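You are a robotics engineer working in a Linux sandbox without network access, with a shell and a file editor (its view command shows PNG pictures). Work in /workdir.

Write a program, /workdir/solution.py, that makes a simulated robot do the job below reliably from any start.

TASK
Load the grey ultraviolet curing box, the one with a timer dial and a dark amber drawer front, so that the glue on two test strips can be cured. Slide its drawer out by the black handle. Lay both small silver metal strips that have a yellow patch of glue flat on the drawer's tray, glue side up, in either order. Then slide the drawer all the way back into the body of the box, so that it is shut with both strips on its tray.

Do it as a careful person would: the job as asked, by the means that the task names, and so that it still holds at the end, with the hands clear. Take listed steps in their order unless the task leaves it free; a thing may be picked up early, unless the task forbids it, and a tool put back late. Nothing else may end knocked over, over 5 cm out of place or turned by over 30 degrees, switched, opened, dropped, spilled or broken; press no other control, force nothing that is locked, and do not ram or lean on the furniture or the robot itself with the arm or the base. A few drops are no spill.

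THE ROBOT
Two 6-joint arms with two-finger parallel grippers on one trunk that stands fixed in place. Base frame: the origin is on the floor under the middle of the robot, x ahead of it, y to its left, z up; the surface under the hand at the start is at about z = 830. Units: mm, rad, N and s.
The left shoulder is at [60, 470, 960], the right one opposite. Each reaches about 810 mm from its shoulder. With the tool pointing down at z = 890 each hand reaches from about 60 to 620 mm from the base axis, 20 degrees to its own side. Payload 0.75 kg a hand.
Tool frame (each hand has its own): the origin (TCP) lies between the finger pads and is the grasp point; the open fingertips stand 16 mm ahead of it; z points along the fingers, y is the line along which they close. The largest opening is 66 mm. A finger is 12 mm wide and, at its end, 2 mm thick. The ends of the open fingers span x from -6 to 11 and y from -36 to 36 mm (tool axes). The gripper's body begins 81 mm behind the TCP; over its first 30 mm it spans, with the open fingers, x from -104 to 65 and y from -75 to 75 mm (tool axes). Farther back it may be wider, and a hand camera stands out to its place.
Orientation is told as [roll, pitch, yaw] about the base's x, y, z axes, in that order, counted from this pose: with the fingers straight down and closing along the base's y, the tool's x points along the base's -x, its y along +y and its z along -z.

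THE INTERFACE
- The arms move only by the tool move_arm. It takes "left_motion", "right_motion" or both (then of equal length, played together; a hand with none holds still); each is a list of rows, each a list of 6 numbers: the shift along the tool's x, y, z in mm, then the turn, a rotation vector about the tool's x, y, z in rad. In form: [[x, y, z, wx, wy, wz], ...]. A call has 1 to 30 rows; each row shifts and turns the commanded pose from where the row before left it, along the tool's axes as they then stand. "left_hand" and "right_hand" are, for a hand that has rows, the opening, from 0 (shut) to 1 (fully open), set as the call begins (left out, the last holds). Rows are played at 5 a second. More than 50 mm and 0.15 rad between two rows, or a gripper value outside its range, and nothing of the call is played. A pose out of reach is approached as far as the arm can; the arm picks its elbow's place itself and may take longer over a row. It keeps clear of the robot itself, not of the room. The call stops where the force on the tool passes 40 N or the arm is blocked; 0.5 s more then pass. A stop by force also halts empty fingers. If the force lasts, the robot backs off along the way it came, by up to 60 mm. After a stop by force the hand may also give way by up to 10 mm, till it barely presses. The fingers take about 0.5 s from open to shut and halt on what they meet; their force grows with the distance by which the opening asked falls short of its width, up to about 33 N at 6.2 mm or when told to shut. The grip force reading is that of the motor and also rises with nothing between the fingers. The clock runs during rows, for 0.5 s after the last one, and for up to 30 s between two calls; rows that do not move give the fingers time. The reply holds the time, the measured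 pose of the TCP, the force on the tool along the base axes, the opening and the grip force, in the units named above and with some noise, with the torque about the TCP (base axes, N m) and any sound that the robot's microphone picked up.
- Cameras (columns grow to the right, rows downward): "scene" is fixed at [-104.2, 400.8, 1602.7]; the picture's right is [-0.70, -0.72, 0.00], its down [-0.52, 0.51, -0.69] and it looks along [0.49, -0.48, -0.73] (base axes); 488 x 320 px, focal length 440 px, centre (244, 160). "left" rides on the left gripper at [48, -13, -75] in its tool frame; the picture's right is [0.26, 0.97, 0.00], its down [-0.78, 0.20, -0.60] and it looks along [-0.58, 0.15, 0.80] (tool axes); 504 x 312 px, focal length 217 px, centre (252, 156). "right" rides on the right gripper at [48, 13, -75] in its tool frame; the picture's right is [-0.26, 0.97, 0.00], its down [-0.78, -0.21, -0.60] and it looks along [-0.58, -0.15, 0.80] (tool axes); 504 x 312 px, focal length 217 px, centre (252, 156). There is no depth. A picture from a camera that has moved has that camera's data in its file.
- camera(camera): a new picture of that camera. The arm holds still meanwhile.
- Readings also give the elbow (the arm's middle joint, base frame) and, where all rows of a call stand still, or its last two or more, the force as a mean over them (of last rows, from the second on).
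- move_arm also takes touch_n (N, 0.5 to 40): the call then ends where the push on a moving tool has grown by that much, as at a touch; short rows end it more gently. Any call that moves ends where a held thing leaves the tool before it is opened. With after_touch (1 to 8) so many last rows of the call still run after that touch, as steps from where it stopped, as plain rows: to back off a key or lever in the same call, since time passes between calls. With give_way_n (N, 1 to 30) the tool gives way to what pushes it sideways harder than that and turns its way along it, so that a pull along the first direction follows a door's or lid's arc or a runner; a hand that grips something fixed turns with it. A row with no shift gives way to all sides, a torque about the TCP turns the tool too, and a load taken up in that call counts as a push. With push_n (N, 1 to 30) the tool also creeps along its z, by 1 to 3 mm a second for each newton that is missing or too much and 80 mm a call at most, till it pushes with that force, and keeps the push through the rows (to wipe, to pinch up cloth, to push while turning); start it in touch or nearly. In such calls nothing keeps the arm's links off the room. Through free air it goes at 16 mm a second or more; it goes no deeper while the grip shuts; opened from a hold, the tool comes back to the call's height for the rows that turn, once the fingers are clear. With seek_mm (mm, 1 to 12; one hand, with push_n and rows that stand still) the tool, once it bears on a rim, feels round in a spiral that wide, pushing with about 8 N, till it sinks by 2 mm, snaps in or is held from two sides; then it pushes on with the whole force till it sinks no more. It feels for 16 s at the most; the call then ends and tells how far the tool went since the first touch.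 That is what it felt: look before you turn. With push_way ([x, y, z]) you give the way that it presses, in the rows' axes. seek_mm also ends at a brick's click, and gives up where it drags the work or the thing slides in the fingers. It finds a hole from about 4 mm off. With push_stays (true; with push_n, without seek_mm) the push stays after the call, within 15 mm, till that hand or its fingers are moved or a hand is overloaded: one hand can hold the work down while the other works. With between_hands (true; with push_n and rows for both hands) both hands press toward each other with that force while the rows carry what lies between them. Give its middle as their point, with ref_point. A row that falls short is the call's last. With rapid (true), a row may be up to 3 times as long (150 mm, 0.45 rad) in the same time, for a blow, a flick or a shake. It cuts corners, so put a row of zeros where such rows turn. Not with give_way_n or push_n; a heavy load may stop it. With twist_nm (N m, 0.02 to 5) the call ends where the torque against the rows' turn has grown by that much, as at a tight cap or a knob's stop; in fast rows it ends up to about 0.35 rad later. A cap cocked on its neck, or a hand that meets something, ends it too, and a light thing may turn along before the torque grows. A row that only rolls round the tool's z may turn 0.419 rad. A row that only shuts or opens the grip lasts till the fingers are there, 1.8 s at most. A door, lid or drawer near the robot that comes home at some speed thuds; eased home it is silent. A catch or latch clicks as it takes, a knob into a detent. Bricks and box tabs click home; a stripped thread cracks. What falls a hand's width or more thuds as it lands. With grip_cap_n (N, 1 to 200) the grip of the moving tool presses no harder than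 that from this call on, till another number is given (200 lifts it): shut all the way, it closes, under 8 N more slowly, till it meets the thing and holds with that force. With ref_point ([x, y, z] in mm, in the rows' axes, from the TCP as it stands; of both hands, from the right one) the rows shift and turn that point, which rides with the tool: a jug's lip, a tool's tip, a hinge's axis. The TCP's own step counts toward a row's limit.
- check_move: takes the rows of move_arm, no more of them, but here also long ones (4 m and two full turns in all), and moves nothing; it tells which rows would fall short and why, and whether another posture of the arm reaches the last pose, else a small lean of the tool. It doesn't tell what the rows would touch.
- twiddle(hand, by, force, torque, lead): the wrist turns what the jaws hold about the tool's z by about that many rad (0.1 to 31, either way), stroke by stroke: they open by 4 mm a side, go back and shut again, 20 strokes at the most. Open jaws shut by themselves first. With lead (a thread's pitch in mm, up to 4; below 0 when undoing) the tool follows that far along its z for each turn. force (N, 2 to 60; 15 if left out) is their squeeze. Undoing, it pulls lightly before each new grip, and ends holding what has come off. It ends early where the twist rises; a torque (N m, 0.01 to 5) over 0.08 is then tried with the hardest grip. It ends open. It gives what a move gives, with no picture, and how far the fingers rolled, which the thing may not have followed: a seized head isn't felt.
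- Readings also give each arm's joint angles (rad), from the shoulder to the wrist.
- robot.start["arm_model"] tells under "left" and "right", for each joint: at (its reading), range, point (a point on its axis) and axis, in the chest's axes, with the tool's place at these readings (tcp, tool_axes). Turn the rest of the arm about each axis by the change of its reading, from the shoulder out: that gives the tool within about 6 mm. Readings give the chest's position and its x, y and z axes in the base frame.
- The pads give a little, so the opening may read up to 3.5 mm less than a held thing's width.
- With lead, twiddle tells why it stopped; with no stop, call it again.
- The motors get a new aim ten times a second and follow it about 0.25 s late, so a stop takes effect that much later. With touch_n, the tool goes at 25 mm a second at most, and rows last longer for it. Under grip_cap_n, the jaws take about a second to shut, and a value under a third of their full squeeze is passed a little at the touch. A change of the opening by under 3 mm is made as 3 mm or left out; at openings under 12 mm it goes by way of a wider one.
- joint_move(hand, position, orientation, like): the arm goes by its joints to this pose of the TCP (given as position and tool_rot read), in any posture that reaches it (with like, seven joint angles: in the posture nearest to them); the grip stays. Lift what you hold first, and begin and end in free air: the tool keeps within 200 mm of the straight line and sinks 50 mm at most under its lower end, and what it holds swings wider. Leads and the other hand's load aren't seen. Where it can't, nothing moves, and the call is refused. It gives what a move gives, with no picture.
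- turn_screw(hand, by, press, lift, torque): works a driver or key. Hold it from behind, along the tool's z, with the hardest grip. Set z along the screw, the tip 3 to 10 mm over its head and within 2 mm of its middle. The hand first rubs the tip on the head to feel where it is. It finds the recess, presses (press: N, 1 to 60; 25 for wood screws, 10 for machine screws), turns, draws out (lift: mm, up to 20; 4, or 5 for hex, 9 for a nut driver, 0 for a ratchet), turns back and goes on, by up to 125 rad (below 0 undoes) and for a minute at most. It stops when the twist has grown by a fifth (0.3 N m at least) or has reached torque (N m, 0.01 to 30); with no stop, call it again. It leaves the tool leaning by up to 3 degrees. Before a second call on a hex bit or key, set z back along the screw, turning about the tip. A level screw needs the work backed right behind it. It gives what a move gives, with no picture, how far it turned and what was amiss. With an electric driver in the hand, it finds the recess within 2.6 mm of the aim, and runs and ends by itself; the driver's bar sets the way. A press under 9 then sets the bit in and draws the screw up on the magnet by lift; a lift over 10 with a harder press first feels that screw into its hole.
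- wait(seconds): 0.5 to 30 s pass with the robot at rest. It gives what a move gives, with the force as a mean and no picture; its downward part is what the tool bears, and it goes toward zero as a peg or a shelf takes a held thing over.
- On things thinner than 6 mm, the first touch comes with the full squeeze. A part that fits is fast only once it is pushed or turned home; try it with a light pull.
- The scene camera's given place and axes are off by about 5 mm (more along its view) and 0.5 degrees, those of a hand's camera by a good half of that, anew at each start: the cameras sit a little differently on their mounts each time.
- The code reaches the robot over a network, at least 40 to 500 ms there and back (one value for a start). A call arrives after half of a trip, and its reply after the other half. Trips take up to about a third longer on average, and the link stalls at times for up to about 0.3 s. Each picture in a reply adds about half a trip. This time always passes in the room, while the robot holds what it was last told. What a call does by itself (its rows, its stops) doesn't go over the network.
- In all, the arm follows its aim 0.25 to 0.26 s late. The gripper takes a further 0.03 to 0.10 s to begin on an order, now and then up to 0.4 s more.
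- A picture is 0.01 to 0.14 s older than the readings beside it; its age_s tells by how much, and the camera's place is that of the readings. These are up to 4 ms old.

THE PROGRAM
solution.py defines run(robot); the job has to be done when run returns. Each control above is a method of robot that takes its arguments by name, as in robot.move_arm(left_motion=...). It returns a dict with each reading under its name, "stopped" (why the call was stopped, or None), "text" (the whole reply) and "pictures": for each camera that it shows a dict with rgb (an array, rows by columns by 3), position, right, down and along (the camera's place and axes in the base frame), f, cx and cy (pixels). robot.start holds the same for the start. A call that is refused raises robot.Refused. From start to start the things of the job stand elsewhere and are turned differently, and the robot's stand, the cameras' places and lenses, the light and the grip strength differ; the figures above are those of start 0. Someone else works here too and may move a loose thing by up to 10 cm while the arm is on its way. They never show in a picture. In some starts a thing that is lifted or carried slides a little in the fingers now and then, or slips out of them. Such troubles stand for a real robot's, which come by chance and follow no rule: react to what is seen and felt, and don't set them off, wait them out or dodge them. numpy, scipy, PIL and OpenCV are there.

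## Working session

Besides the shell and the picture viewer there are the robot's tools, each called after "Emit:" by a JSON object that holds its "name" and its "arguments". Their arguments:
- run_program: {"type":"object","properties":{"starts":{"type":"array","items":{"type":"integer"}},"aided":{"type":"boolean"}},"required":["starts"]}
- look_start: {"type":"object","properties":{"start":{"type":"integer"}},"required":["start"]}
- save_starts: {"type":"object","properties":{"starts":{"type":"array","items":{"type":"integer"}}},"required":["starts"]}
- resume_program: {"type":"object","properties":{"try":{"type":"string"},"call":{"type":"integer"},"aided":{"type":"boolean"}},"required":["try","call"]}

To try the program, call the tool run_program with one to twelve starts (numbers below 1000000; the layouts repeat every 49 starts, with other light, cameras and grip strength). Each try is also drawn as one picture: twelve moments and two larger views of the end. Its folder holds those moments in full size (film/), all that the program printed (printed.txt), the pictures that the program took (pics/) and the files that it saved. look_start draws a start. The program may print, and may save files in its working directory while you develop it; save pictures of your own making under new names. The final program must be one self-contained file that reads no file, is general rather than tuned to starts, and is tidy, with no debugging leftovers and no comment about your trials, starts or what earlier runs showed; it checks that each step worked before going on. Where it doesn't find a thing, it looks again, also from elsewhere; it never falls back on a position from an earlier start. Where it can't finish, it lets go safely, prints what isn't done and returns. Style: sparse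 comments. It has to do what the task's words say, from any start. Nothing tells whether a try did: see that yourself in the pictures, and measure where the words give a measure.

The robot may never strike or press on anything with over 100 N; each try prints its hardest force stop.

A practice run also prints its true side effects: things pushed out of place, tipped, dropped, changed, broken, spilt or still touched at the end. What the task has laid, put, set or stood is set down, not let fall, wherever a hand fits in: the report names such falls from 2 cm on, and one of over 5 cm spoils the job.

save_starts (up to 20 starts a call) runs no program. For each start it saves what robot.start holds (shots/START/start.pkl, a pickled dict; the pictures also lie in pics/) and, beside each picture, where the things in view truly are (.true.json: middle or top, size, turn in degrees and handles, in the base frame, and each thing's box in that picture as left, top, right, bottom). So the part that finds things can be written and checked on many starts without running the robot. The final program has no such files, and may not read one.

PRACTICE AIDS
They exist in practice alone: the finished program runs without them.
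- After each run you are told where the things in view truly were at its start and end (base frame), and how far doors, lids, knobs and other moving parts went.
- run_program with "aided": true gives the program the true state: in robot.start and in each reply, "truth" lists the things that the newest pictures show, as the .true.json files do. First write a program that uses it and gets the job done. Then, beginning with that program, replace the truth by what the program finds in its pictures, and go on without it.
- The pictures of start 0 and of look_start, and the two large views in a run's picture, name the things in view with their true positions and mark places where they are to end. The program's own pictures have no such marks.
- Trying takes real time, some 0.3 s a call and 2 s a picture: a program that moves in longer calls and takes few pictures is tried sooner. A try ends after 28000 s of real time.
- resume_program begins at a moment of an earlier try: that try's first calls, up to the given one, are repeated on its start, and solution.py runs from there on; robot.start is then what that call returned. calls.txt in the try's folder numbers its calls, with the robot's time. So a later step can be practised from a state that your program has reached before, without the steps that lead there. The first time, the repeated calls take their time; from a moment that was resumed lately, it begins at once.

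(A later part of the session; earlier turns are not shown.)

```bash
cd /workdir && cat src/60_plan.py src/65_scene.py
```

```text
TILTS = np.array([0, 12, 22, 30, 36, 42, 46, 50, 54]) * DEG
HOVER = 50.0
PINCH_OPENING = 46.0
RELEASE_OPENING = 37.0
BARE_HALF, COVERED_HALF = -20.0, 20.0
SKEWS = np.linspace(-48, 48, 13) * DEG
STRIP_OUTLINE = np.array([(x, y, 0.0) for x in np.linspace(-43, 43, 5) for y in (-12.5, 12.5)])


@dataclass
class Move:
    """A strip's way to a target, carried or, with no opening, dragged. At both poses the fingertips touch."""
    strip: Place
    target: Place
    start: np.ndarray
    end: np.ndarray
    opening: float = 0.0
    way: list = None

    def find_way(self, arm, blocks, held):
        """Plans the carry, just clear of the surfaces so that a slip is no fall."""
        tcp, axes = tool_frame(self.start)
        room = Room(arm, blocks, 25, (held.to_base(STRIP_OUTLINE) - tcp) @ axes)
        first, last = (raised(pose, 12 if on_tray(place) else 17)
                       for pose, place in ((self.start, self.strip), (self.end, self.target)))
        corners = room.route(first, last)
        self.way = corners and [first, *corners]
        return self.way

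    def suits(self, arm, strip):
        return (self.strip.distance(strip) < 12 and abs(wrap(strip.yaw - self.strip.yaw)) < 8 * DEG
                and arm.ease(arm.solve(self.start_for(strip))) > -1.5 * DEG)

    def start_for(self, strip):
        """The start for a newer sighting of the strip."""
        turn = wrap(strip.yaw - self.strip.yaw) if self.opening == PINCH_OPENING else 0
        return np.r_[strip.to_base(self.strip.to_own(self.start[:3])), self.start[3:] + [turn, 0, 0]]


def on_tray(strip):
    return strip.z > (BENCH_Z + TRAY_Z) / 2


def pinch_poses(arm, places, half):
    """The poses that pinch strips by the edges of one half, by place, direction and tilt."""
    x, y, z, yaw = np.array([astuple(place) for place in places]).T[..., None, None]
    reverse = np.array([[0], [1]])
    bearing = arm.bearing((x, y))
    azimuth = bearing + wrap(yaw + np.pi * reverse - bearing)
    along = half + np.where(reverse, -1 - 6 * np.sin(TILTS), 6 * np.sin(TILTS))
    return np.stack(np.broadcast_arrays(x + along * np.cos(yaw), y + along * np.sin(yaw),
                                        z + TIP_HALF * np.sin(TILTS), azimuth, TILTS, 0), -1)


def touch_scores(arm, blocks, poses, opening, turn_limit=np.pi):
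    """How roomy it is to come down to each pose; minus infinity where that cannot be."""
    flat = poses.reshape(-1, 6)
    room = Room(arm, blocks, opening)
    turn = np.abs(flat[:, 3] - arm.bearing(flat.T))
    scores = np.where(turn < turn_limit, 20.0, -1)
    for stage in (raised(flat, 7), backed_off(flat, HOVER), raised(flat, 18)):
        left = scores >= 0
        beside, over = room.gaps(stage[left])
        scores[left] = np.where(over >= 0, np.minimum(scores[left], beside), -1)
    scores = np.where(scores >= 0, scores, -np.inf) - 4 * flat[:, 4] - 12 * np.maximum(turn - 80 * DEG, 0)
    return scores.reshape(poses.shape[:-1])


class Spots:
    """Places for a strip, with the poses that pinch it there and their scores."""

    def __init__(self, arm, blocks, places, opening=PINCH_OPENING, turn_limit=155 * DEG, half=BARE_HALF):
        self.places, self.poses, self.opening = places, pinch_poses(arm, places, half), opening
        self.scores = touch_scores(arm, blocks, self.poses, opening, turn_limit)

    def best(self):
        return self.scores.max((1, 2))

    def keep(self, wanted, bonus):
        """Adds a bonus to each place and drops the unwanted and the unusable ones."""
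        self.scores = self.scores + bonus[:, None, None]
        kept = wanted & np.isfinite(self.best())
        self.places = list(itertools.compress(self.places, kept))
        self.poses, self.scores = self.poses[kept], self.scores[kept]


def tray_room(drawer, strip):
    """How far a strip keeps inside the rim of the tray."""
    corners = drawer.to_own(strip.to_base(STRIP_CORNERS))
    return min(corners[:, 0].min() - 38, 235 - corners[:, 0].max(), 140 - np.abs(corners[:, 1]).max())


def apart(places, others):
    """The distances between the middle lines of strips."""
    a, b = (np.array([p.to_base([(x, 0, 0) for x in (-38, -13, 13, 38)])[:, :2].T for p in group], np.float32)
            for group in (places, others))
    return np.sqrt(((a[:, None, :, :, None] - b[None, :, :, None]) ** 2).sum(2).min((2, 3)))


def tray_spots(arm, blocks, drawer, laid):
    """The better places on the tray; the first strip leaves room for the second."""
    places = [Place(*drawer.to_base([x, y, TRAY_Z]), drawer.yaw + yaw * DEG + back)
              for x in range(90, 186, 8) for y in (-88, -82, -76, -70, -62, -52, -40, -25)
              for yaw in range(10, 121, 10) for back in (0, np.pi)]
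    spots = Spots(arm, blocks + [strip_block(strip) for strip in laid], places, RELEASE_OPENING, 80 * DEG)
    room = np.array([tray_room(drawer, place) for place in places])
    spots.keep(room > 10, np.interp(room, (10, 25, 32, 55), (0, 30, 37, 41)))
    if spots.places:
        gaps = apart(spots.places, laid or spots.places)
        pairs = np.interp(gaps, (36, 43, 50), (0, 14, 19), left=-np.inf)
        spots.keep(True, pairs.min(1) if laid else (pairs + spots.best()).max(1))
        spots.scores[spots.scores < spots.scores.max(initial=0) - 22] = -np.inf
    return spots


def lies_free(blocks, places, room=16):
    """Whether strips at these places would keep clear of all things."""
    edges = np.array([place.to_base(STRIP_OUTLINE + [0, 0, 3]) for place in places])
    return np.all([block.distance(edges).min(1) > room for block in blocks if block is not BENCH], 0)


def grasps(arm, blocks, strip, half):
    """The pinches of a strip, best first. Wider fingers may come askew: their closing turns it into line."""
    pinches = [Spots(arm, blocks + [glue_block(strip)], [strip.turned(skew, (half, 0, 0))],
                     PINCH_OPENING + 24 * abs(skew), half=half) for skew in SKEWS]
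    return sorted((pinch for pinch in pinches if np.isfinite(pinch.best()[0])),
                  key=lambda pinch: 0.5 * pinch.opening - pinch.best()[0])


def carries(arm, blocks, strip, spots, grasp=None):
    """Ways to carry a strip to the spots that have a free path, best first."""
    grasp = grasp or Spots(arm, blocks, [strip])
    ways = np.array([strip.distance(place) for place in spots.places])
    turns = np.abs(grasp.poses - spots.poses)[..., 3]
    total = grasp.scores + spots.scores - 0.02 * ways[:, None, None] - 2 * turns
    for _ in range(8):
        if not np.isfinite(total).any():
            return
        spot, reverse, tilt = np.unravel_index(total.argmax(), total.shape)
        move = Move(strip, spots.places[spot], grasp.poses[0, reverse, tilt], spots.poses[spot, reverse, tilt],
                    grasp.opening)
        if move.find_way(arm, blocks, grasp.places[0]):
            yield move
        total[spot] = -np.inf
        total[:, reverse, tilt] -= 6


def restage(arm, blocks, open_blocks, box, strip, tray, half):
    """A carry to a place on the bench from which the strip can go to the tray, or None."""
    pinches = grasps(arm, blocks, strip, half)
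    if not pinches:
        return None
    places = [Place(*box.to_base([x, -y, BENCH_Z]), box.yaw + yaw * DEG)
              for x in range(-130, -9, 30) for y in range(210, 331, 30) for yaw in range(0, 360, 15)]
    spots = Spots(arm, open_blocks, places, half=half)
    onward = Spots(arm, open_blocks, places).scores + tray.scores.max(0, initial=-np.inf)
    spots.keep(lies_free(open_blocks, places), 1.5 * onward.max((1, 2)))
    return next((move for grasp in pinches for move in carries(arm, blocks, strip, spots, grasp)
                 if next(carries(arm, open_blocks, move.target, tray), None)), None)


def hook(arm, blocks, box, strip):
    """A push on an edge with shut fingertips that brings the strip nearer or turns it for a pinch, or None."""
    moves = []
    for side in (-1, 1):
        pulls = [(length, heading(strip.yaw + angle * DEG))
                 for length in (25, 47) for angle in np.array([-25, 0, 25]) - 90 * side]
        targets = [strip.turned(0.018 * side * length, (-24, 12.5 * side, 0)).moved(length * way)
                   for length, way in pulls]
        steps = [(length + 8) * way for length, way in pulls]
        moves += scored_drags(arm, blocks, box, strip, [(-24, 26 * side, 0), (-24, 21 * side, 0), (-33, 21 * side, 0), (-14, 21 * side, 0)], steps, targets)
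    return max(moves, key=lambda entry: entry[0])[1] if moves else None


def drag(arm, blocks, box, strip):
    steps = [length * heading(angle * DEG) for length in (40, 70, 100, 140) for angle in range(0, 360, 15)]
    contacts = [(x, y, STRIP_THICKNESS) for x, y in ((-22, 0), (-12, 0), (-32, -4), (-32, 4))]
    moves = scored_drags(arm, blocks, box, strip, contacts, steps, [strip.moved(step) for step in steps])
    return max(moves, key=lambda entry: entry[0])[1] if moves else None


def scored_drags(arm, blocks, box, strip, contacts, steps, targets):
    """Of the steps that would help, the best few that can be made from one of these contacts."""
    own = box.to_own([place.origin for place in (strip, *targets)])
    remote = np.hypot(own[:, 0] + 80, own[:, 1] + 270)
    pinches = np.max([Spots(arm, blocks, [target.turned(skew, (BARE_HALF, 0, 0)) for target in targets]).best()
                      - 12 * abs(skew) for skew in SKEWS[2::4]], 0)
    worth = np.where(np.isfinite(pinches), 45 + pinches, 0) + 0.1 * (remote[0] - remote[1:])

    presses = np.array([strip.pose(x, y, z + TIP_HALF * np.sin(tilt), 0, tilt)
                        for x, y, z in contacts for tilt in TILTS[1:] for _ in range(37)])
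    presses[:, 3] = arm.bearing(strip.origin) + np.resize(np.linspace(-90, 90, 37) * DEG, len(presses))
    scores = touch_scores(arm, blocks + [glue_block(strip)], presses, 0)
    scores -= 0.4 * np.linalg.norm(strip.to_own(presses[:, :3]) - contacts[0], axis=1)
    kept = np.argsort(-scores)[:min(60, np.isfinite(scores).sum())]
    presses, scores = presses[kept], scores[kept]
    moves = []
    for i in np.argsort(-worth) if len(presses) else ():
        way = np.outer(np.linspace(0.2, 1, 9), steps[i])
        passing = [targets[i].moved((share - 1) * (targets[i].origin - strip.origin)) for share in (0.4, 0.7, 1)]
        if len(moves) < 6 and worth[i] > 1 and own[i + 1, 0] > -150 and lies_free(blocks, passing, 6).all():
            along = touch_scores(arm, blocks, presses[:, None] + np.c_[way, np.zeros((9, 3))], 0).min(1)
            k = np.argmax(scores + along)
            if np.isfinite(along[k]):
                move = Move(strip, targets[i], presses[k], shifted(presses[k], steps[i]))
                moves.append((worth[i] + scores[k] + along[k], move))
    return moves


@dataclass
class Scene:
    """What the pictures have shown so far."""
    box: Place = None
    opening: float = 0.0
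    buttons: tuple = ()
    surveyed: bool = False
    strips: tuple = ()
    hints: tuple = ()

    @property
    def drawer(self):
        return drawer_place(self.box, self.opening)

    def slid(self, opening):
        """The scene with the drawer, and what lies on it, at another opening."""
        shift = (self.opening - opening) * heading(self.box.yaw)
        return replace(self, opening=opening,
                       strips=tuple(strip.moved(shift) if on_tray(strip) else strip for strip in self.strips))

    def with_box(self, box):
        """The scene with the box, and what lies on its tray, at another place."""
        def carried(strip):
            return Place(*box.to_base(self.box.to_own(strip.origin)), strip.yaw + box.yaw - self.box.yaw)

        return replace(self, box=box, strips=tuple(carried(s) if on_tray(s) else s for s in self.strips))

    def fixtures(self):
        """The obstacles but for the strips. Room that has not been looked at counts as taken."""
        if not self.box:
            return [BENCH, replace(BENCH, low=(440, -2000, 0), high=(2000, 2000, 1060), support=False)]
        blocks = [BENCH, *box_blocks(self.box, self.opening), Block(self.box, (-210, -2000, 0), (600, -680, 1120)),
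                  Block(self.box, (-210, 280, 0), (600, 2000, 900))]
        if self.buttons:
            return blocks + analyser_blocks(Place(*np.median(self.buttons, 0)[:2], 0, self.box.yaw))
        return blocks if self.surveyed else blocks + [Block(self.box, (-50, -900, 0), (400, -330, 1020))]

    def blocks(self, without=None):
        return self.fixtures() + [strip_block(strip) for strip in self.strips if strip is not without]

    def stowed(self, strip):
        return on_tray(strip) and tray_room(self.drawer, strip) > 2

    def knows(self, strip):
        return any(other is strip for other in self.strips)

    def forget(self, strip):
        self.strips = tuple(other for other in self.strips if other is not strip)

    def notice_analyser(self, view):
        eye = view.camera()
        ring = np.array([24 * heading(angle) for angle in np.arange(12) * np.pi / 6])
        for point in patches(view, "red", 0.25, ANALYSER_BUTTON_Z, (8, 35), (10, 45)):
            around = view.sample(view.rgb.min(2), view.project(point + ring, eye), outside=0)
            if (np.median(around) > 1.2 * np.median(view.rgb) and np.linalg.norm(point - eye[0]) < 520
                    and self.box.to_own(point)[1] < -250 and in_sight(box_blocks(self.box, 0), eye[0], point[None])):
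                self.buttons += (point,)

    def notice_strips(self, view):
        """Gives the strips that a picture shows well; other patches of glue become hints."""
        eye, seen = view.camera()[0], []
        for level in (BENCH_Z, TRAY_Z):
            for patch in glue_patches(view, level):
                x, y, _ = self.box.to_own(patch)
                low, high, side = (-215, 380, 560) if level == BENCH_Z else (40 - self.opening, 30, 140)
                if not (low < x < high and abs(y) < side and in_sight(self.fixtures(), eye, patch[None])):
                    continue
                distance = np.linalg.norm(eye - patch)
                close = view.arm and distance < 340 and eye[2] - level > 0.35 * distance
                strip, quality = strip_at(view, patch, level) if close else (None, 0)
                if quality >= GOOD_FIT:
                    seen.append(replace(strip, z=level))
                else:
                    self.hints += (patch,)
        for strip in seen[:2]:
            older = [other for other in self.strips if not any(other is new for new in seen)]
            nearest = min(older, key=strip.distance, default=None)
            if nearest and (len(self.strips) == 2 or strip.distance(nearest) < 30):
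                self.forget(nearest)
            self.strips += (strip,)
        return seen[:2]

    def next_hint(self, checked):
        """The patch nearest the handle that is neither a known strip's nor has been looked at."""
        known = checked + [strip.to_base(GLUE) for strip in self.strips]
        self.hints = tuple(hint for hint in self.hints if all(np.linalg.norm(hint - point) > 35 for point in known))
        return min(self.hints, key=lambda hint: np.linalg.norm(hint - self.box.origin), default=None)
```

```bash
cd /workdir && cat src/70_job.py
```

```text
def degrees(*poses):
    return np.array(poses) * [1, 1, 1, DEG, DEG, DEG]


PARKED = dict(zip(("left", "right"), degrees((300, 500, 1085, 0, 0, 0), (280, -300, 1085, 0, 0, 0))))
SEARCH_POSES = degrees((260, 150, 1080, -20, 60, 0), (230, 250, 1100, -35, 55, 0), (250, 60, 1100, -30, 50, 0),
                       (220, 330, 1120, 0, 60, 0), (260, -20, 1110, -55, 55, 0))
# From the handle: poses to look from, and stretches of bench as x, y and half their sides.
FRONT_POSES = {"left": degrees((-130, 40, 1000, -20, 48, 0), (-120, 110, 960, -45, 40, 0),
                               (-170, 0, 1020, -30, 35, 0)),
               "right": degrees((-200, -200, 1030, 20, 40, 0), (-130, -120, 950, 45, 40, 0),
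                                (-150, -150, 950, 75, 25, 0), (-160, -60, 1000, 35, 35, 0),
                                (-110, -170, 990, 60, 45, 0))}
ANALYSER_POSES = degrees((-170, -330, 1010, -10, 35, 0), (-190, -400, 1030, 10, 30, 0),
                         (-170, -280, 1040, -35, 35, 0))
DRAWER_POSES = degrees((-60, 30, 1000, -15, 32, 0), (-50, 70, 990, -40, 30, 0))
AREAS = ((-90, -280, 90, 120), (130, -280, 150, 80), (-90, -60, 90, 120), (-130, -480, 70, 100),
         (-90, 150, 90, 120))
HANDLE_TILT = 62 * DEG
HANDLE_OPENING = 40.0
OPEN = TRAVEL - 1


def rectangle(half_x, half_y):
    return np.array([(x * half_x, y * half_y, 0.0) for x in (-1, 0, 1) for y in (-1, 0, 1)])


class Job:
    """The left hand works the drawer and the right hand the strips."""

    def __init__(self, robot):
        self.robot = robot
        self.left, self.right = self.arms = [Arm(robot, "left"), Arm(robot, "right")]
        self.scene = Scene()
        self.views = []
        self.confirmed = []
        self.unparked = list(self.arms)

    def do(self):
        self.locate_box()
        self.locate_analyser()
        for _ in range(24):
            if not self.locate_strips():
                self.uncover("a strip is not to be found")
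            elif not all(map(self.scene.stowed, self.scene.strips)):
                self.advance()
            elif (self.scene.opening < OPEN / 2 or self.confirm_strips()) and self.slide_drawer(0):
                return
        raise Stuck("the strips do not get onto the tray")

    def finish(self):
        """Lets go of whatever is held and takes the hands clear."""
        if self.holds_strip(self.right):
            self.withdraw(self.right, self.let_go(self.right))
        if self.left.width < HANDLE_OPENING / 2:
            self.leave_handle(self.left)
        for arm in list(self.unparked):
            self.park(arm)

    def undone(self):
        missing = 2 - sum(map(self.scene.stowed, self.scene.strips))
        if missing:
            yield f"{missing} of the 2 strips not on the tray"
        if not self.drawer_at(0):
            yield "drawer not shut"

    # Moving and looking

    def go(self, arm, pose, opening=FULL_OPENING):
        """Brings an empty hand to a pose, with the other hand parked; False if there is no free way."""
        other = self.arms[arm is self.left]
        if other in self.unparked:
            self.park(other)
        self.unparked = [arm]
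        parked = Block(Place(*PARKED[other.name][:3], 0), (-110, -110, -20), (130, 110, 400))
        return self.travel(arm, pose, opening, self.scene.blocks() + [parked])

    def travel(self, arm, pose, opening, blocks):
        narrow = min(opening, arm.width)
        for _ in range(3):
            corners = Room(arm, blocks, narrow).route(arm.pose, pose)
            if corners is None:
                return False
            if all(arm.follow(between(arm.pose, corner, 40), narrow) for corner in corners):
                if opening > narrow + 3:
                    arm.grip(opening)
                return True
        raise Stuck(f"the {arm.name} arm is blocked")

    def park(self, arm):
        if not self.travel(arm, PARKED[arm.name], FULL_OPENING, self.scene.blocks()):
            raise Stuck(f"the {arm.name} arm finds no way out")
        self.unparked.remove(arm)

    def picture(self, arm):
        return View(self.robot.camera(camera=arm.name)["pictures"][arm.name], arm)

    def view_of(self, arm, points, distance, earlier):
        """A picture of these points from a side unlike the earlier ones, or None."""
        room = Room(arm, self.scene.blocks(), FULL_OPENING)
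        for pose, ray in room.viewpoints(points, distance, earlier)[:6]:
            if self.go(arm, pose):
                earlier.append(ray)
                return self.picture(arm)
        return None

    # Finding things

    def search_box(self):
        for pose in SEARCH_POSES:
            if self.go(self.left, pose):
                view = self.picture(self.left)
                box = find_box(view, front(self.scene.opening))
                if box:
                    return box, view
        raise Stuck("the curing box is not to be found")

    def locate_box(self):
        """Finds the box and calibrates both arms against it."""
        scene = self.scene
        box, view = self.search_box()
        self.views.append(view)
        scene.box = calibrate(box, self.arms, self.views)
        for arm, wanted in ((self.left, 1), (self.right, 3)):
            count = 0
            for pose in FRONT_POSES[arm.name]:
                if count < wanted and self.go(arm, scene.box.pose(*pose)):
                    self.views.append(self.picture(arm))
                    if sight_box(self.views[-1], scene.box, front(scene.opening)):
                        scene.box = calibrate(scene.box, self.arms, self.views)
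                        count += 1
            if count < wanted - 1:
                raise Stuck(f"the {arm.name} camera does not make out the box")

    def box_moved(self):
        """Finds the box anew and tells whether it stands elsewhere now."""
        box, view = self.search_box()
        box, old = calibrate(box, [], [view]), self.scene.box
        moved = box.distance(old) > 10 or abs(box.yaw - old.yaw) > 3 * DEG
        if moved:
            self.scene, self.confirmed = self.scene.with_box(box), []
        return moved

    def locate_analyser(self):
        """Finds the instrument that hems in the bench to the right of the box."""
        scene = self.scene
        for pose in ANALYSER_POSES:
            if not scene.buttons and self.go(self.right, scene.box.pose(*pose)):
                self.views.append(self.picture(self.right))
                scene.notice_analyser(self.views[-1])
        scene.surveyed = True
        for view in self.views:
            scene.notice_strips(view)

    def strip_near(self, view, point):
        """Notes what a picture shows and gives the strip in it that lies at this point, or None."""
        seen = self.scene.notice_strips(view) if view else []
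        self.confirmed += seen
        return min((strip for strip in seen if np.linalg.norm(strip.origin - point) < 45),
                   key=lambda strip: np.linalg.norm(strip.origin - point), default=None)

    def inspect(self, point, arms, earlier=()):
        """Looks closely at a spot, once with each of these arms, till a strip shows there."""
        earlier = list(earlier)
        for arm in arms:
            strip = self.strip_near(self.view_of(arm, point + rectangle(40, 40) + [0, 0, 5], 120, earlier), point)
            if strip:
                return strip
        return None

    def locate_strips(self):
        """Follows the hints and searches the bench till both strips are known."""
        scene, checked = self.scene, []
        areas = [(scene.box.to_base(rectangle(*area[2:]) + [*area[:2], BENCH_Z + 5]), []) for area in AREAS]
        if scene.opening > OPEN / 2:
            areas.insert(0, (scene.drawer.to_base(rectangle(70, 100) + [135, 0, TRAY_Z + 5]), []))
        searches = iter(areas * 2)
        while len(scene.strips) < 2:
            hint = scene.next_hint(checked)
            if hint is not None:
                checked.append(hint)
                self.inspect(hint, [self.right] * 2)
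                continue
            points, earlier = next(searches, (None, None))
            if points is None:
                return False
            if earlier:
                checked.clear()
            view = self.view_of(self.right, points, 200, earlier)
            if view:
                scene.notice_strips(view)
        return True

    def confirm_strips(self):
        """Whether both strips have been seen on the tray since the last one was let go."""
        scene = self.scene
        for strip in scene.strips:
            if (scene.knows(strip) and not any(strip is seen for seen in self.confirmed)
                    and not self.inspect(strip.origin, [self.right, self.left, self.left, self.right])):
                scene.forget(strip)
        return len(scene.strips) == 2 and all(map(scene.stowed, scene.strips))

    # The strips

    def uncover(self, trouble):
        """Shuts the drawer to get at the bench under it."""
        if self.scene.opening < OPEN / 2:
            raise Stuck(trouble)
        self.slide_drawer(0)

    def advance(self):
        """Does the next step toward both strips lying on the tray.

        A strip that could not be pinched with the drawer out is first brought into the open.
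        """
        scene, arm = self.scene, self.right
        opened = scene if self.drawer_at(OPEN) else scene.slid(OPEN)
        waiting = [strip for strip in opened.strips if not opened.stowed(strip)]
        ready = [strip for strip in waiting if opened is not scene
                 and (on_tray(strip) or Spots(arm, opened.blocks(strip), [strip]).best()[0] >= 3)]
        waiting = [strip for strip in waiting if strip not in ready]
        for move in self.moves(waiting, opened, last_resort=not ready) if waiting else ():
            if move and self.go(arm, backed_off(move.start, HOVER), move.opening):
                return self.shift(arm, move)
        return self.slide_drawer(OPEN) if ready else self.uncover("a strip is out of reach")

    def moves(self, strips, opened, last_resort):
        """Moves that would help, the surest first; then with less room to spare."""
        scene, arm = self.scene, self.right
        tray = tray_spots(arm, opened.fixtures(), opened.drawer, list(filter(opened.stowed, opened.strips)))
        for slack in (0, 4, 7):
            around = [(strip, [block if block.support else replace(block, margin=block.margin - slack)
                               for block in scene.blocks(strip)]) for strip in strips]
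            for strip, blocks in around if scene is opened else ():
                yield from itertools.islice(carries(arm, blocks, strip, tray), 2)
            for strip, blocks in around:
                yield restage(arm, blocks, opened.blocks(strip), scene.box, strip, tray, BARE_HALF)
            for strip, blocks in around:
                yield hook(arm, blocks, scene.box, strip)
                yield restage(arm, blocks, opened.blocks(strip), scene.box, strip, tray, COVERED_HALF)
        for strip, blocks in around if last_resort else ():
            yield drag(arm, blocks, scene.box, strip)

    def shift(self, arm, move):
        """From above a strip: looks at it again, moves it if it still lies there, and sees where it ends."""
        scene, hover = self.scene, arm.pose
        view = self.picture(arm)
        strip = self.strip_near(view, move.strip.origin)
        if not strip and scene.knows(move.strip):
            strip = self.inspect(move.strip.origin, [arm] * 3, [view.ray_to(move.strip.origin)])
            if not strip:
                scene.forget(move.strip)
            elif move.suits(arm, strip) and not self.go(arm, hover, move.opening):
                return
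        if not strip or not move.suits(arm, strip):
            return
        scene.forget(strip)
        pressed, expected = (self.carry if move.opening else self.drag)(arm, move, move.start_for(strip))
        self.withdraw(arm, pressed)
        scene.hints, self.confirmed = (), []
        view = self.picture(arm)
        if not self.strip_near(view, expected) and len(scene.strips) < 2:
            self.inspect(expected, [arm] * 2, [view.ray_to(expected)])

    def withdraw(self, arm, pressed):
        clear = np.r_[pressed[:2], arm.tip[2], pressed[3:]]
        arm.follow(np.vstack([between(pressed, raised(clear, 14), 6),
                              between(raised(clear, 14), backed_off(clear, HOVER), 24)]), free=False)
        arm.grip(max(arm.width, PINCH_OPENING))

    def drag(self, arm, move, start):
        """Gives the last pose aimed at and where the strip should lie now."""
        pose = arm.touch_down(start)
        way = (move.end - move.start)[:3]
        legs = int(np.linalg.norm(way) / 50) + 1
        for _ in range(legs):
            pressed = np.r_[pose[:2], arm.tip[2] - 9, pose[3:]]
            pose = shifted(pressed, way / legs)
            if not arm.follow(np.vstack([pressed, pressed, between(pressed, pose, 16)]), free=False):
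                pose = arm.pose
                break
        return pose, move.target.origin

    def holds_strip(self, arm):
        return 19 < arm.width < 30

    def carry(self, arm, move, start):
        """Gives the last pose aimed at and where the strip should lie now."""
        pressed = arm.touch_down(start)
        arm.grip(0)
        if not self.holds_strip(arm):
            arm.grip(move.opening)
            return pressed, move.strip.origin
        bias = np.clip(arm.tip[2] - start[2], -4, 8)
        lifted = np.r_[start[:2], move.way[0][2] + bias, start[3:]]
        going = arm.follow(between(pressed, lifted, 5), free=False)
        for corner in move.way[1:]:
            going = going and self.holds_strip(arm) and arm.follow(between(arm.pose, raised(corner, bias), 14))
        if going and self.holds_strip(arm):
            pressed = arm.touch_down(raised(move.end, max(bias - 4, 0)))
            arm.grip(RELEASE_OPENING)
            return pressed, move.target.origin
        return self.let_go(arm), np.r_[arm.tip[:2] + move.strip.origin[:2] - start[:2], self.level_under(arm)]

    def level_under(self, arm):
        x, y, _ = self.scene.drawer.to_own(arm.tip)
        return TRAY_Z if x > 37 and abs(y) < 140 else BENCH_Z

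    def let_go(self, arm):
        """Sets down a strip that is still held, right where it is, and opens the fingers."""
        pose = arm.pose
        if self.holds_strip(arm):
            pose = arm.touch_down(np.r_[pose[:2], self.level_under(arm) + TIP_HALF * np.sin(pose[4]), pose[3:]])
        arm.grip(RELEASE_OPENING)
        return pose

    # The drawer

    def drawer_at(self, goal):
        return abs(self.scene.opening - goal) < (8 if goal else 4)

    def handle_pose(self):
        return backed_off(self.scene.drawer.pose(0, 0, HANDLE_Z, 0, HANDLE_TILT, np.pi / 2), -11)

    def see_drawer(self):
        """Measures the drawer's opening from in front of it; False if the box is not seen at its place."""
        for pose in DRAWER_POSES:
            if self.go(self.left, self.scene.drawer.pose(*pose)):
                opening = drawer_opening(self.picture(self.left), self.scene.box, self.scene.opening)
                if opening is not None:
                    self.scene = self.scene.slid(np.clip(opening, 0, TRAVEL))
                    return True
        return False

    def slide_drawer(self, goal):
        """Slides the drawer till it is seen to stand at this opening; False if the box has been moved."""
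        for tries_left in range(4, -1, -1):
            if not self.see_drawer() and self.box_moved():
                return False
            if self.drawer_at(goal):
                return True
            if tries_left and self.go(self.left, backed_off(self.handle_pose(), 70), HANDLE_OPENING):
                self.pull(self.left, goal)
        raise Stuck("the drawer does not slide " + ("out" if goal else "shut"))

    def pull(self, arm, goal):
        """One go at the handle. It aims past the end of the travel, since the arm gives."""
        grasp = self.handle_pose()
        if arm.follow(between(arm.pose, grasp, 12)):
            arm.settle(grasp)
            if 3 < arm.grip(0) < 16:
                inward, first = heading(self.scene.box.yaw), arm.tip
                end = shifted(grasp, (self.scene.opening - goal + (-4 if goal else 10)) * inward)
                near = between(end, grasp, 28)[0]
                arm.follow(np.vstack([between(grasp, near, 12), between(near, end, 4)]), free=False)
                self.scene = self.scene.slid(np.clip(self.scene.opening - (arm.tip - first) @ inward, 0, TRAVEL))
        self.leave_handle(arm)

    def leave_handle(self, arm):
        arm.grip(HANDLE_OPENING)
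        arm.follow(between(arm.pose, backed_off(arm.pose, 70), 12))


def run(robot):
    job = Job(robot)
    for step in (job.do, job.finish):
        try:
            step()
        except Exception as trouble:
            print("Trouble:", trouble)
    undone = "; ".join(job.undone())
    print("Not done: " + undone if undone else "Done: the drawer is shut with both strips on its tray.")
```

```bash
cd /workdir && cat src/50_room.py src/40_strip.py && cat tmp/sim.py && cat tmp/c4.py
```

```text
@dataclass
class Block:
    """An obstacle in a place's own axes, with the room to leave round it. Supports may be touched."""
    place: Place
    low: tuple
    high: tuple
    margin: float = 6.0
    support: bool = False

    def distance(self, points):
        own = self.place.to_own(points)
        x, y, z = (np.maximum(self.low[i] - own[..., i], own[..., i] - self.high[i]) for i in range(3))
        outside = np.sqrt(np.maximum(x, 0) ** 2 + np.maximum(y, 0) ** 2 + np.maximum(z, 0) ** 2)
        return outside + np.minimum(np.maximum(np.maximum(x, y), z), 0)


ANALYSER_BUTTON_Z = 906.0
BENCH = Block(Place(0, 0, 0, 0), (-2000, -2000, 0), (2000, 2000, BENCH_Z), 4, True)


def box_blocks(box, opening):
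    drawer = drawer_place(box, opening)
    return [Block(box, (38, -160, 0), (340, 160, 1060)),
            Block(box, (21, -118, 984), (40, -82, 1020), 8),
            Block(box, (31, 36, 964), (40, 128, 992), 8),
            Block(drawer, (29, -154, 0), (37, 154, 936), 4),
            Block(drawer, (-5, -55, 884), (30, 55, 896)),
            Block(drawer, (37, -145, 0), (300, 145, TRAY_Z), 5, True)]


def analyser_blocks(button):
    """The white instrument beside the box, from its red button."""
    return [Block(button, (-45, -150, 0), (315, 50, 905), 9),
            Block(button, (35, -138, 0), (315, 38, 985), 9),
            Block(button, (62, -100, 0), (88, 0, 1020), 9)]


def strip_block(strip):
    return Block(strip, (-40, -12.5, -5), (40, 12.5, 10), 1)


def glue_block(strip):
    return Block(strip, (4, -12.5, -5), (40, 12.5, 10), 3, True)


def in_sight(blocks, eye, points):
    """Whether nothing stands between an eye and each point."""
    rays = points[:, None] + np.linspace(0.02, 1, 70)[:, None] * (eye - points)[:, None]
    return np.all([(block.distance(rays) > 0).all(1) for block in blocks if block.high[2] > 20], 0)


def hand_spheres(opening):
    """The hand's shape as rows of x, y, z and radius, in tool axes."""
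    finger = [(-1, 1, 16, 1), (8, 1, 16, 1), (-4, 3, 4, 1), (11, 3, 4, 1), (-9, 4, -10, 2), (14, 8, -10, 2),
              (-16, 8, -32, 5), (20, 6, -32, 5), (14, 24, -32, 5), (-25, 8, -57, 6), (-25, 38, -60, 6),
              (30, 8, -52, 6), (28, 38, -55, 6)]
    fingers = [(x, side * (opening / 2 + y), z, r) for x, y, z, r in finger for side in (-1, 1)]
    rail = [*itertools.product((-32, 32), range(-75, 76, 15), [-81], [3]),
            *itertools.product((-32, 32), (-75, 75), (-96, -111), [3]),
            *itertools.product((-11, 11), (-75, 75), [-81], [3])]
    cameras = [*itertools.product((-106, -70), (-23, 0, 23), (-74, -120), [5]),
               *itertools.product([66], (-30, -10, 10, 30), (-79, -105), [4])]
    return np.array([*fingers, *rail, *cameras, (0, 0, -135, 50), (0, 0, -168, 48), (0, 0, -200, 52)], float)


class Room:
    """The obstacles round an arm whose hand has a given opening and, maybe, a load."""

    def __init__(self, arm, blocks, opening, load=None):
        self.arm, self.blocks, self.loaded = arm, blocks, load is not None
        self.spheres = hand_spheres(opening)
        if self.loaded:
            self.spheres = np.vstack([self.spheres, np.c_[load, np.full(len(load), 3)]])

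    def gaps(self, poses):
        """The room left at each pose: beside things and joint limits, and over supports."""
        q = self.arm.solve(poses)
        beside = 1.5 * self.arm.ease(q) / DEG
        over = np.zeros(len(q))
        near = beside > -15
        elbow, wrist, tcp, axes = self.arm.links(q[near] + self.arm.offsets)
        forearm = wrist[:, None] + np.linspace(0.12, 0.8, 6)[:, None] * (elbow - wrist)[:, None]
        points = np.concatenate([tcp[:, None] + self.spheres[:, :3] @ np.swapaxes(axes, 1, 2), forearm], 1)
        radii = np.r_[self.spheres[:, 3], np.full(6, 46)]
        over[near] = np.inf
        for block in self.blocks:
            gaps = over if block.support else beside
            gaps[near] = np.minimum(gaps[near], (block.distance(points) - radii).min(1) - block.margin)
        return beside, over

    def clearance(self, poses):
        return np.minimum(*self.gaps(np.array(poses)))

    def detours(self, start, goal):
        """Poses to go by: high ones for an empty hand, low ones of the same tilt for a loaded hand."""
        random = np.random.default_rng(0)
        poses = start + random.uniform(-0.1, 1.1, (500, 1)).clip(0, 1) * (goal - start)
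        poses[:, [0, 1, 3]] += random.normal(size=(500, 3)) * random.uniform(0, 1, (500, 1)) * [110, 110, 0.9]
        if self.loaded:
            poses[:, 2] = random.choice([start[2], goal[2]], 500)
        else:
            poses[:, 2] += random.uniform(0, 200, 500)
            poses[::2, 4] = random.uniform(0, 55, 250) * DEG
        return poses

    def route(self, start, goal):
        """The corners of a free way between two poses, or None."""
        ends = self.clearance([start, goal]).clip(-12, 0) - 1

        def roomy(poses):
            need = np.minimum(ends[0] + 0.12 * span(poses, start), ends[1] + 0.12 * span(poses, goal))
            return self.clearance(poses) >= need.clip(max=1 if self.loaded else 14)

        def passable(a, b):
            poses = np.vstack([a, between(a, b, 14)])
            return np.abs(np.diff(self.arm.solve(poses), axis=0)).max() < 0.3 and roomy(poses).all()

        if passable(start, goal):
            return [goal]
        vias = self.detours(start, goal)
        vias = sorted(vias[roomy(vias)], key=lambda v: span(start, v) + span(v, goal))
        firsts, lasts = [], []
        for via in vias[:60] + vias[60::3]:
            first, last = passable(start, via), passable(via, goal)
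            if first and last:
                return [via, goal]
            firsts += [via] * bool(first)
            lasts += [via] * bool(last)
        pairs = sorted(itertools.product(firsts, lasts), key=lambda p: span(start, p[0]) + span(*p) + span(p[1], goal))
        return next(([a, b, goal] for a, b in pairs[:60] + pairs[60:1200:10] if passable(a, b)), None)

    def viewpoints(self, points, distance, earlier):
        """Poses from which the hand's camera sees these points, best first; unlike the earlier ones."""
        target = points.mean(0)
        turns = np.array([0, 25, -25, 50, -50, 80, -80, 110]) * DEG
        poses = np.array([np.r_[target, self.arm.bearing(target) + turn, tilt * DEG, 0]
                          for turn in turns for tilt in (0, 15, 30, 45)])
        rays = tool_frame(poses)[1] @ (TIP - self.arm.camera_at)
        rays /= np.linalg.norm(rays, axis=1, keepdims=True)
        scored = []
        for reach in (1.0, 1.35, 1.8):
            moved = poses - np.c_[reach * distance * rays, np.zeros((len(poses), 3))]
            for pose, ray, gap in zip(moved, rays, self.clearance(moved)):
                if gap > 8:
                    tcp, axes = tool_frame(pose)
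                    eye = tcp + axes @ self.arm.camera_at, axes @ self.arm.camera_axes
                    seen = ~self.arm.open_view.covered(self.arm.open_view.project(points, eye))
                    likeness = sum(np.exp(-np.sum((ray - other) ** 2) / 0.12) for other in earlier)
                    scored.append((100 * (seen & in_sight(self.blocks, eye[0], points)).mean() - 50 * likeness - 15 * reach
                                   - 8 * pose[4] - 0.015 * span(pose, self.arm.pose), pose, ray))
        return [entry[1:] for entry in sorted(scored, key=lambda entry: -entry[0])]


# A strip's own x runs along it, toward the glue.
STRIP_CORNERS = np.array([(x, y, 0.0) for x in (-40, 40) for y in (-12.5, 12.5)])
STRIP_THICKNESS = 3.5
GLUE = np.array([20.3, 0.0, 6.5])
GOOD_FIT = 0.6


def slab_outline(eye, x0, x1, half, z0, z1, colour, counts):
    """The outline of a flat block: its lower edge on the sides that face the eye, else its upper."""
    corners = np.array([(x0, -half, 0), (x1, -half, 0), (x1, half, 0), (x0, half, 0)])
    facing = (eye[1] < -half, eye[0] > x1, eye[1] > half, eye[0] < x0)
    parts = []
    for a, b, near, count in zip(corners, np.roll(corners, -1, 0), facing, counts):
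        lift = np.array([0, 0, z0 if near else z1])
        parts.append(Edges.line(a + lift, b + lift, corners.mean(0) + lift, colour, count))
    return Edges.join(parts)


def strip_edges(eye, shade, glue_top=7.8):
    """The outlines of the bare half and of the glue, for an eye in the strip's own axes."""
    return Edges.join([slab_outline(eye, -40, 3, 12.5, 1.5, 3.1, shade, (9, 0, 9, 6)),
                       slab_outline(eye, 4.9, 35.7, 11.5, 4.2, glue_top, "yellow", (6, 5, 6, 5))])


def patches(view, colour, threshold, z, widths, lengths):
    """The middles of coloured patches that would be of this size if they lay at this height."""
    eye = view.camera()
    for blob in view.blobs(colour, threshold, least=8):
        points = view.on_level(blob, z, eye)
        if not np.isnan(points).any():
            width, length = np.sqrt(12 * np.linalg.eigvalsh(np.cov(points[:, :2].T)).clip(0))
            if widths[0] < width < widths[1] and lengths[0] < length < lengths[1]:
                yield points.mean(0)


def glue_patches(view, level):
    return list(patches(view, "glue", 0.075, level + GLUE[2], (11, 42), (20, 62)))


def fit_strip(view, guess, shade, radii):
    """Fits a strip's outline from a guess: its place and how well its edges fit, from 0 to 1."""
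    eye = view.camera()
    own_eye = guess.to_own(eye[0])
    thin, thick = (strip_edges(own_eye, shade, top) for top in (6.7, 8.9))

    def points(x):
        return Place(*x[:4]).to_base(thin.points + x[4] * (thick.points - thin.points))

    start = x = np.array([guess.x, guess.y, guess.z, guess.yaw, 0.5])
    for radius in radii:
        match = view.match(replace(thin.placed(Place(*x[:4])), points=points(x)), eye, radius, least=0.02)
        prior = radius / 4 / np.array([8, 8, 1.0, 0.15, 0.3])
        x = robust_fit(lambda v: np.r_[view.misfit(points(v), match, eye), (v - start) * prior], x, radius / 4)
    good = match[0].copy()
    good[good] = np.abs(view.misfit(points(x), match, eye)) < 1.3
    seen = ~view.covered(view.project(points(x), eye))
    bare, glue = seen & (thin.colours == shade), seen & (thin.colours != shade)
    if bare.sum() < 14 or glue.sum() < 13 or abs(x[2] - guess.z) > 10:
        return Place(*x[:4]), 0.0
    return Place(*x[:4]), min(good[bare].mean(), good[glue].mean())


def strip_at(view, patch, level):
    """The strip whose glue is at this point, and how well it fits. The tray may be lighter than it."""
    eye = view.camera()
    guesses = []
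    for yaw, shade in itertools.product(np.arange(0, 360, 8) * DEG, ("light", "dark")[:1 + (level > BENCH_Z)]):
        place = Place(*(patch - GLUE[0] * heading(yaw))[:2], level, yaw)
        edges = strip_edges(place.to_own(eye[0]), shade).placed(place)
        guesses.append((view.contrast(edges, eye, 3.5, 0.08), place, shade))
    picked = []
    for _, place, shade in sorted(guesses, key=lambda g: -g[0]):
        if len(picked) < 4 and all(abs(wrap(place.yaw - p.yaw)) > 0.4 or s != shade for p, s in picked):
            picked.append((place, shade))
    radii = np.maximum(np.round(np.array([6, 3, 1.5]) * view.focal / np.linalg.norm(patch - eye[0])), 2)
    return max((fit_strip(view, place, shade, radii) for place, shade in picked), key=lambda fit: fit[1])
"""offline planner simulation with the real Job.advance; top presses never work"""
from load7 import *
from multiprocessing import Pool
import lib
def push(strip,p0,p1,mu=0.8):
    # quasi-static point push by a fingertip of radius 4
    x=np.array([strip.x,strip.y,strip.yaw]); n=int(np.linalg.norm(p1-p0)/0.5)+1
    for p in np.linspace(p0,p1,n):
        R=rot_z(x[2])[:2,:2]; o=(p-x[:2])@R; pen=np.array([44,16.5])-np.abs(o)
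        if pen.min()<=0: continue
        k=pen.argmin(); nrm=np.zeros(2); nrm[k]=-np.sign(o[k]); v=((p1-p0)/n)@R; r=o-[3,0]; rp=np.array([-r[1],r[0]])
        M=np.eye(2)+np.outer(rp,rp)/22**2; F=np.linalg.solve(M,v); t=np.array([-nrm[1],nrm[0]])
        if F@nrm<=0 or abs(F@t)>mu*(F@nrm): F=nrm+mu*np.sign(F@t)*t
        F=F*pen[k]/max((M@F)@nrm,.2); x[:2]+=R@F; x[2]+=rp@F/22**2
    return Place(x[0],x[1],830,x[2])
class Sim(Job):
    def go(s,arm,pose,opening=66):
        c=Room(arm,s.scene.blocks(),min(opening,46)).route(s.at,pose)
        if c is None: s.log.append('noway'); return False
        s.at=pose; return True
    def slide_drawer(s,goal):
        s.log.append('O' if goal else 'S'); s.scene=s.scene.slid(goal); s.at=PARKED['right']; return True
    def shift(s,arm,m):
        s.scene.forget(m.strip); t=m.target
        if m.opening and m.strip.to_own(m.start[:3])[0]>0: s.log.append('G%.0f'%((m.opening-46)/24/DEG))
        elif m.opening: s.log.append('T' if on_tray(t) else 'r' if m.opening<47 else 'k%.0f'%((m.opening-46)/24/DEG))
        elif m.start[2]-TIP_HALF*np.sin(m.start[4])>831.5: s.log.append('TOP'); s.scene.strips+=(m.strip,); raise Stuck('top')
        else:
            s.log.append('h'); t=push(m.strip,m.start[:2],m.end[:2])
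        s.scene.strips+=(t,); s.at=backed_off(m.end,50)
def free(st,box,other):
    an=analyser_blocks(Place(box.x+5,box.y-450,0,0))[0]
    return lies_free([*box_blocks(box,0),an,strip_block(other)],[st],3)[0] and st.x-box.x>-170
def one(a):
    s,seed=a; t0=time.time(); r=F(); r.start=pickle.load(open(f'shots/{s}/start.pkl','rb')); J=Sim(r); J.log=[]; J.at=PARKED['right']
    T=tab.truth(s); h=T['ultraviolet curing box drawer']['handles'][0]; box=Place(h[0],h[1],0,0)
    S=[Place(*c['centre'][:2],830,np.radians(c['yaw'])) for c in T['coupons']]; rg=np.random.default_rng(seed*100+s); i=None
    while seed:
        i=rg.integers(2); n=S[i].moved(rg.uniform(50,100)*heading(rg.uniform(0,6.28)))
        if free(n,box,S[1-i]) and np.hypot(n.x-60,n.y+470)<810: S[i]=n; break
    J.scene=Scene(box=box,buttons=(np.array([h[0]-3,h[1]-447,906]),),surveyed=True,strips=tuple(S)); ok=False
    try:
        for _ in range(14):
            if all(map(J.scene.stowed,J.scene.strips)): ok=True; break
            J.advance()
    except Stuck as e: J.log.append(str(e)[-5:])
    d=lambda p:'(%d,%d,%d|%d)'%(*box.to_own(p.origin)[:2],np.degrees(wrap(p.yaw)),np.hypot(p.x-60,p.y+470))
    return ok,f'{s}/{seed} {int(h[0])},{int(h[1])} '+' '.join(J.log)+('' if ok else ' FAIL '+' '.join(d(p) for p in J.scene.strips if not on_tray(p)))+' %.0fs'%(time.time()-t0)
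if __name__=='__main__':
    seeds=[int(x) for x in sys.argv[1].split(',')]; L=[int(a) for a in sys.argv[2:]] or range(49); n=0; jobs=[(s,k) for k in seeds for s in L]
    with Pool(2) as p:
        for ok,l in p.imap(one,jobs):
            n+=ok
            if not ok or len(jobs)<25: print(l,flush=True)
    print(n,'of',len(jobs))
from load7 import *
import lib
def one(s,rel,yaw):
    r=F(); r.start=pickle.load(open(f'shots/{s}/start.pkl','rb')); R=Arm(r,'right')
    T=tab.truth(s); h=T['ultraviolet curing box drawer']['handles'][0]; box=Place(h[0],h[1],0,0)
    sc=Scene(box=box,buttons=(np.array([h[0]-3,h[1]-447,906]),),surveyed=True); op=sc.slid(199)
    st=Place(h[0]+rel[0],h[1]+rel[1],830,yaw*DEG); print(s,rel,yaw)
    tray=tray_spots(R,op.fixtures(),op.drawer,[])
    fw=Move.find_way; L=[]
    def f(m,*a):
        o=fw(m,*a); L.append((bool(o),np.degrees(m.start[3:5]).round(),box.to_own(m.end[:3])[:2].round(),np.degrees(m.end[3]).round(),Room(R,a[1],25).gaps(raised(m.start,17)[None]))); return o
    Move.find_way=f
    for slack in (0,7):
        b0=[b if b.support else replace(b,margin=b.margin-slack) for b in sc.blocks()]
        for half in (-20,20):
            L.clear(); g=grasps(R,b0,st,half); m=restage(R,b0,op.blocks(),box,st,tray,half)
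            print('  ',slack,half,[(round(np.degrees(wrap(p.places[0].yaw-st.yaw))),round(p.best()[0])) for p in g],bool(m),len(L),L[:1])
    Move.find_way=fw
np.set_printoptions(legacy='1.25')
one(6,(102,-320),-155); one(6,(139,-283),-155); one(6,(140,-267),-155)
```

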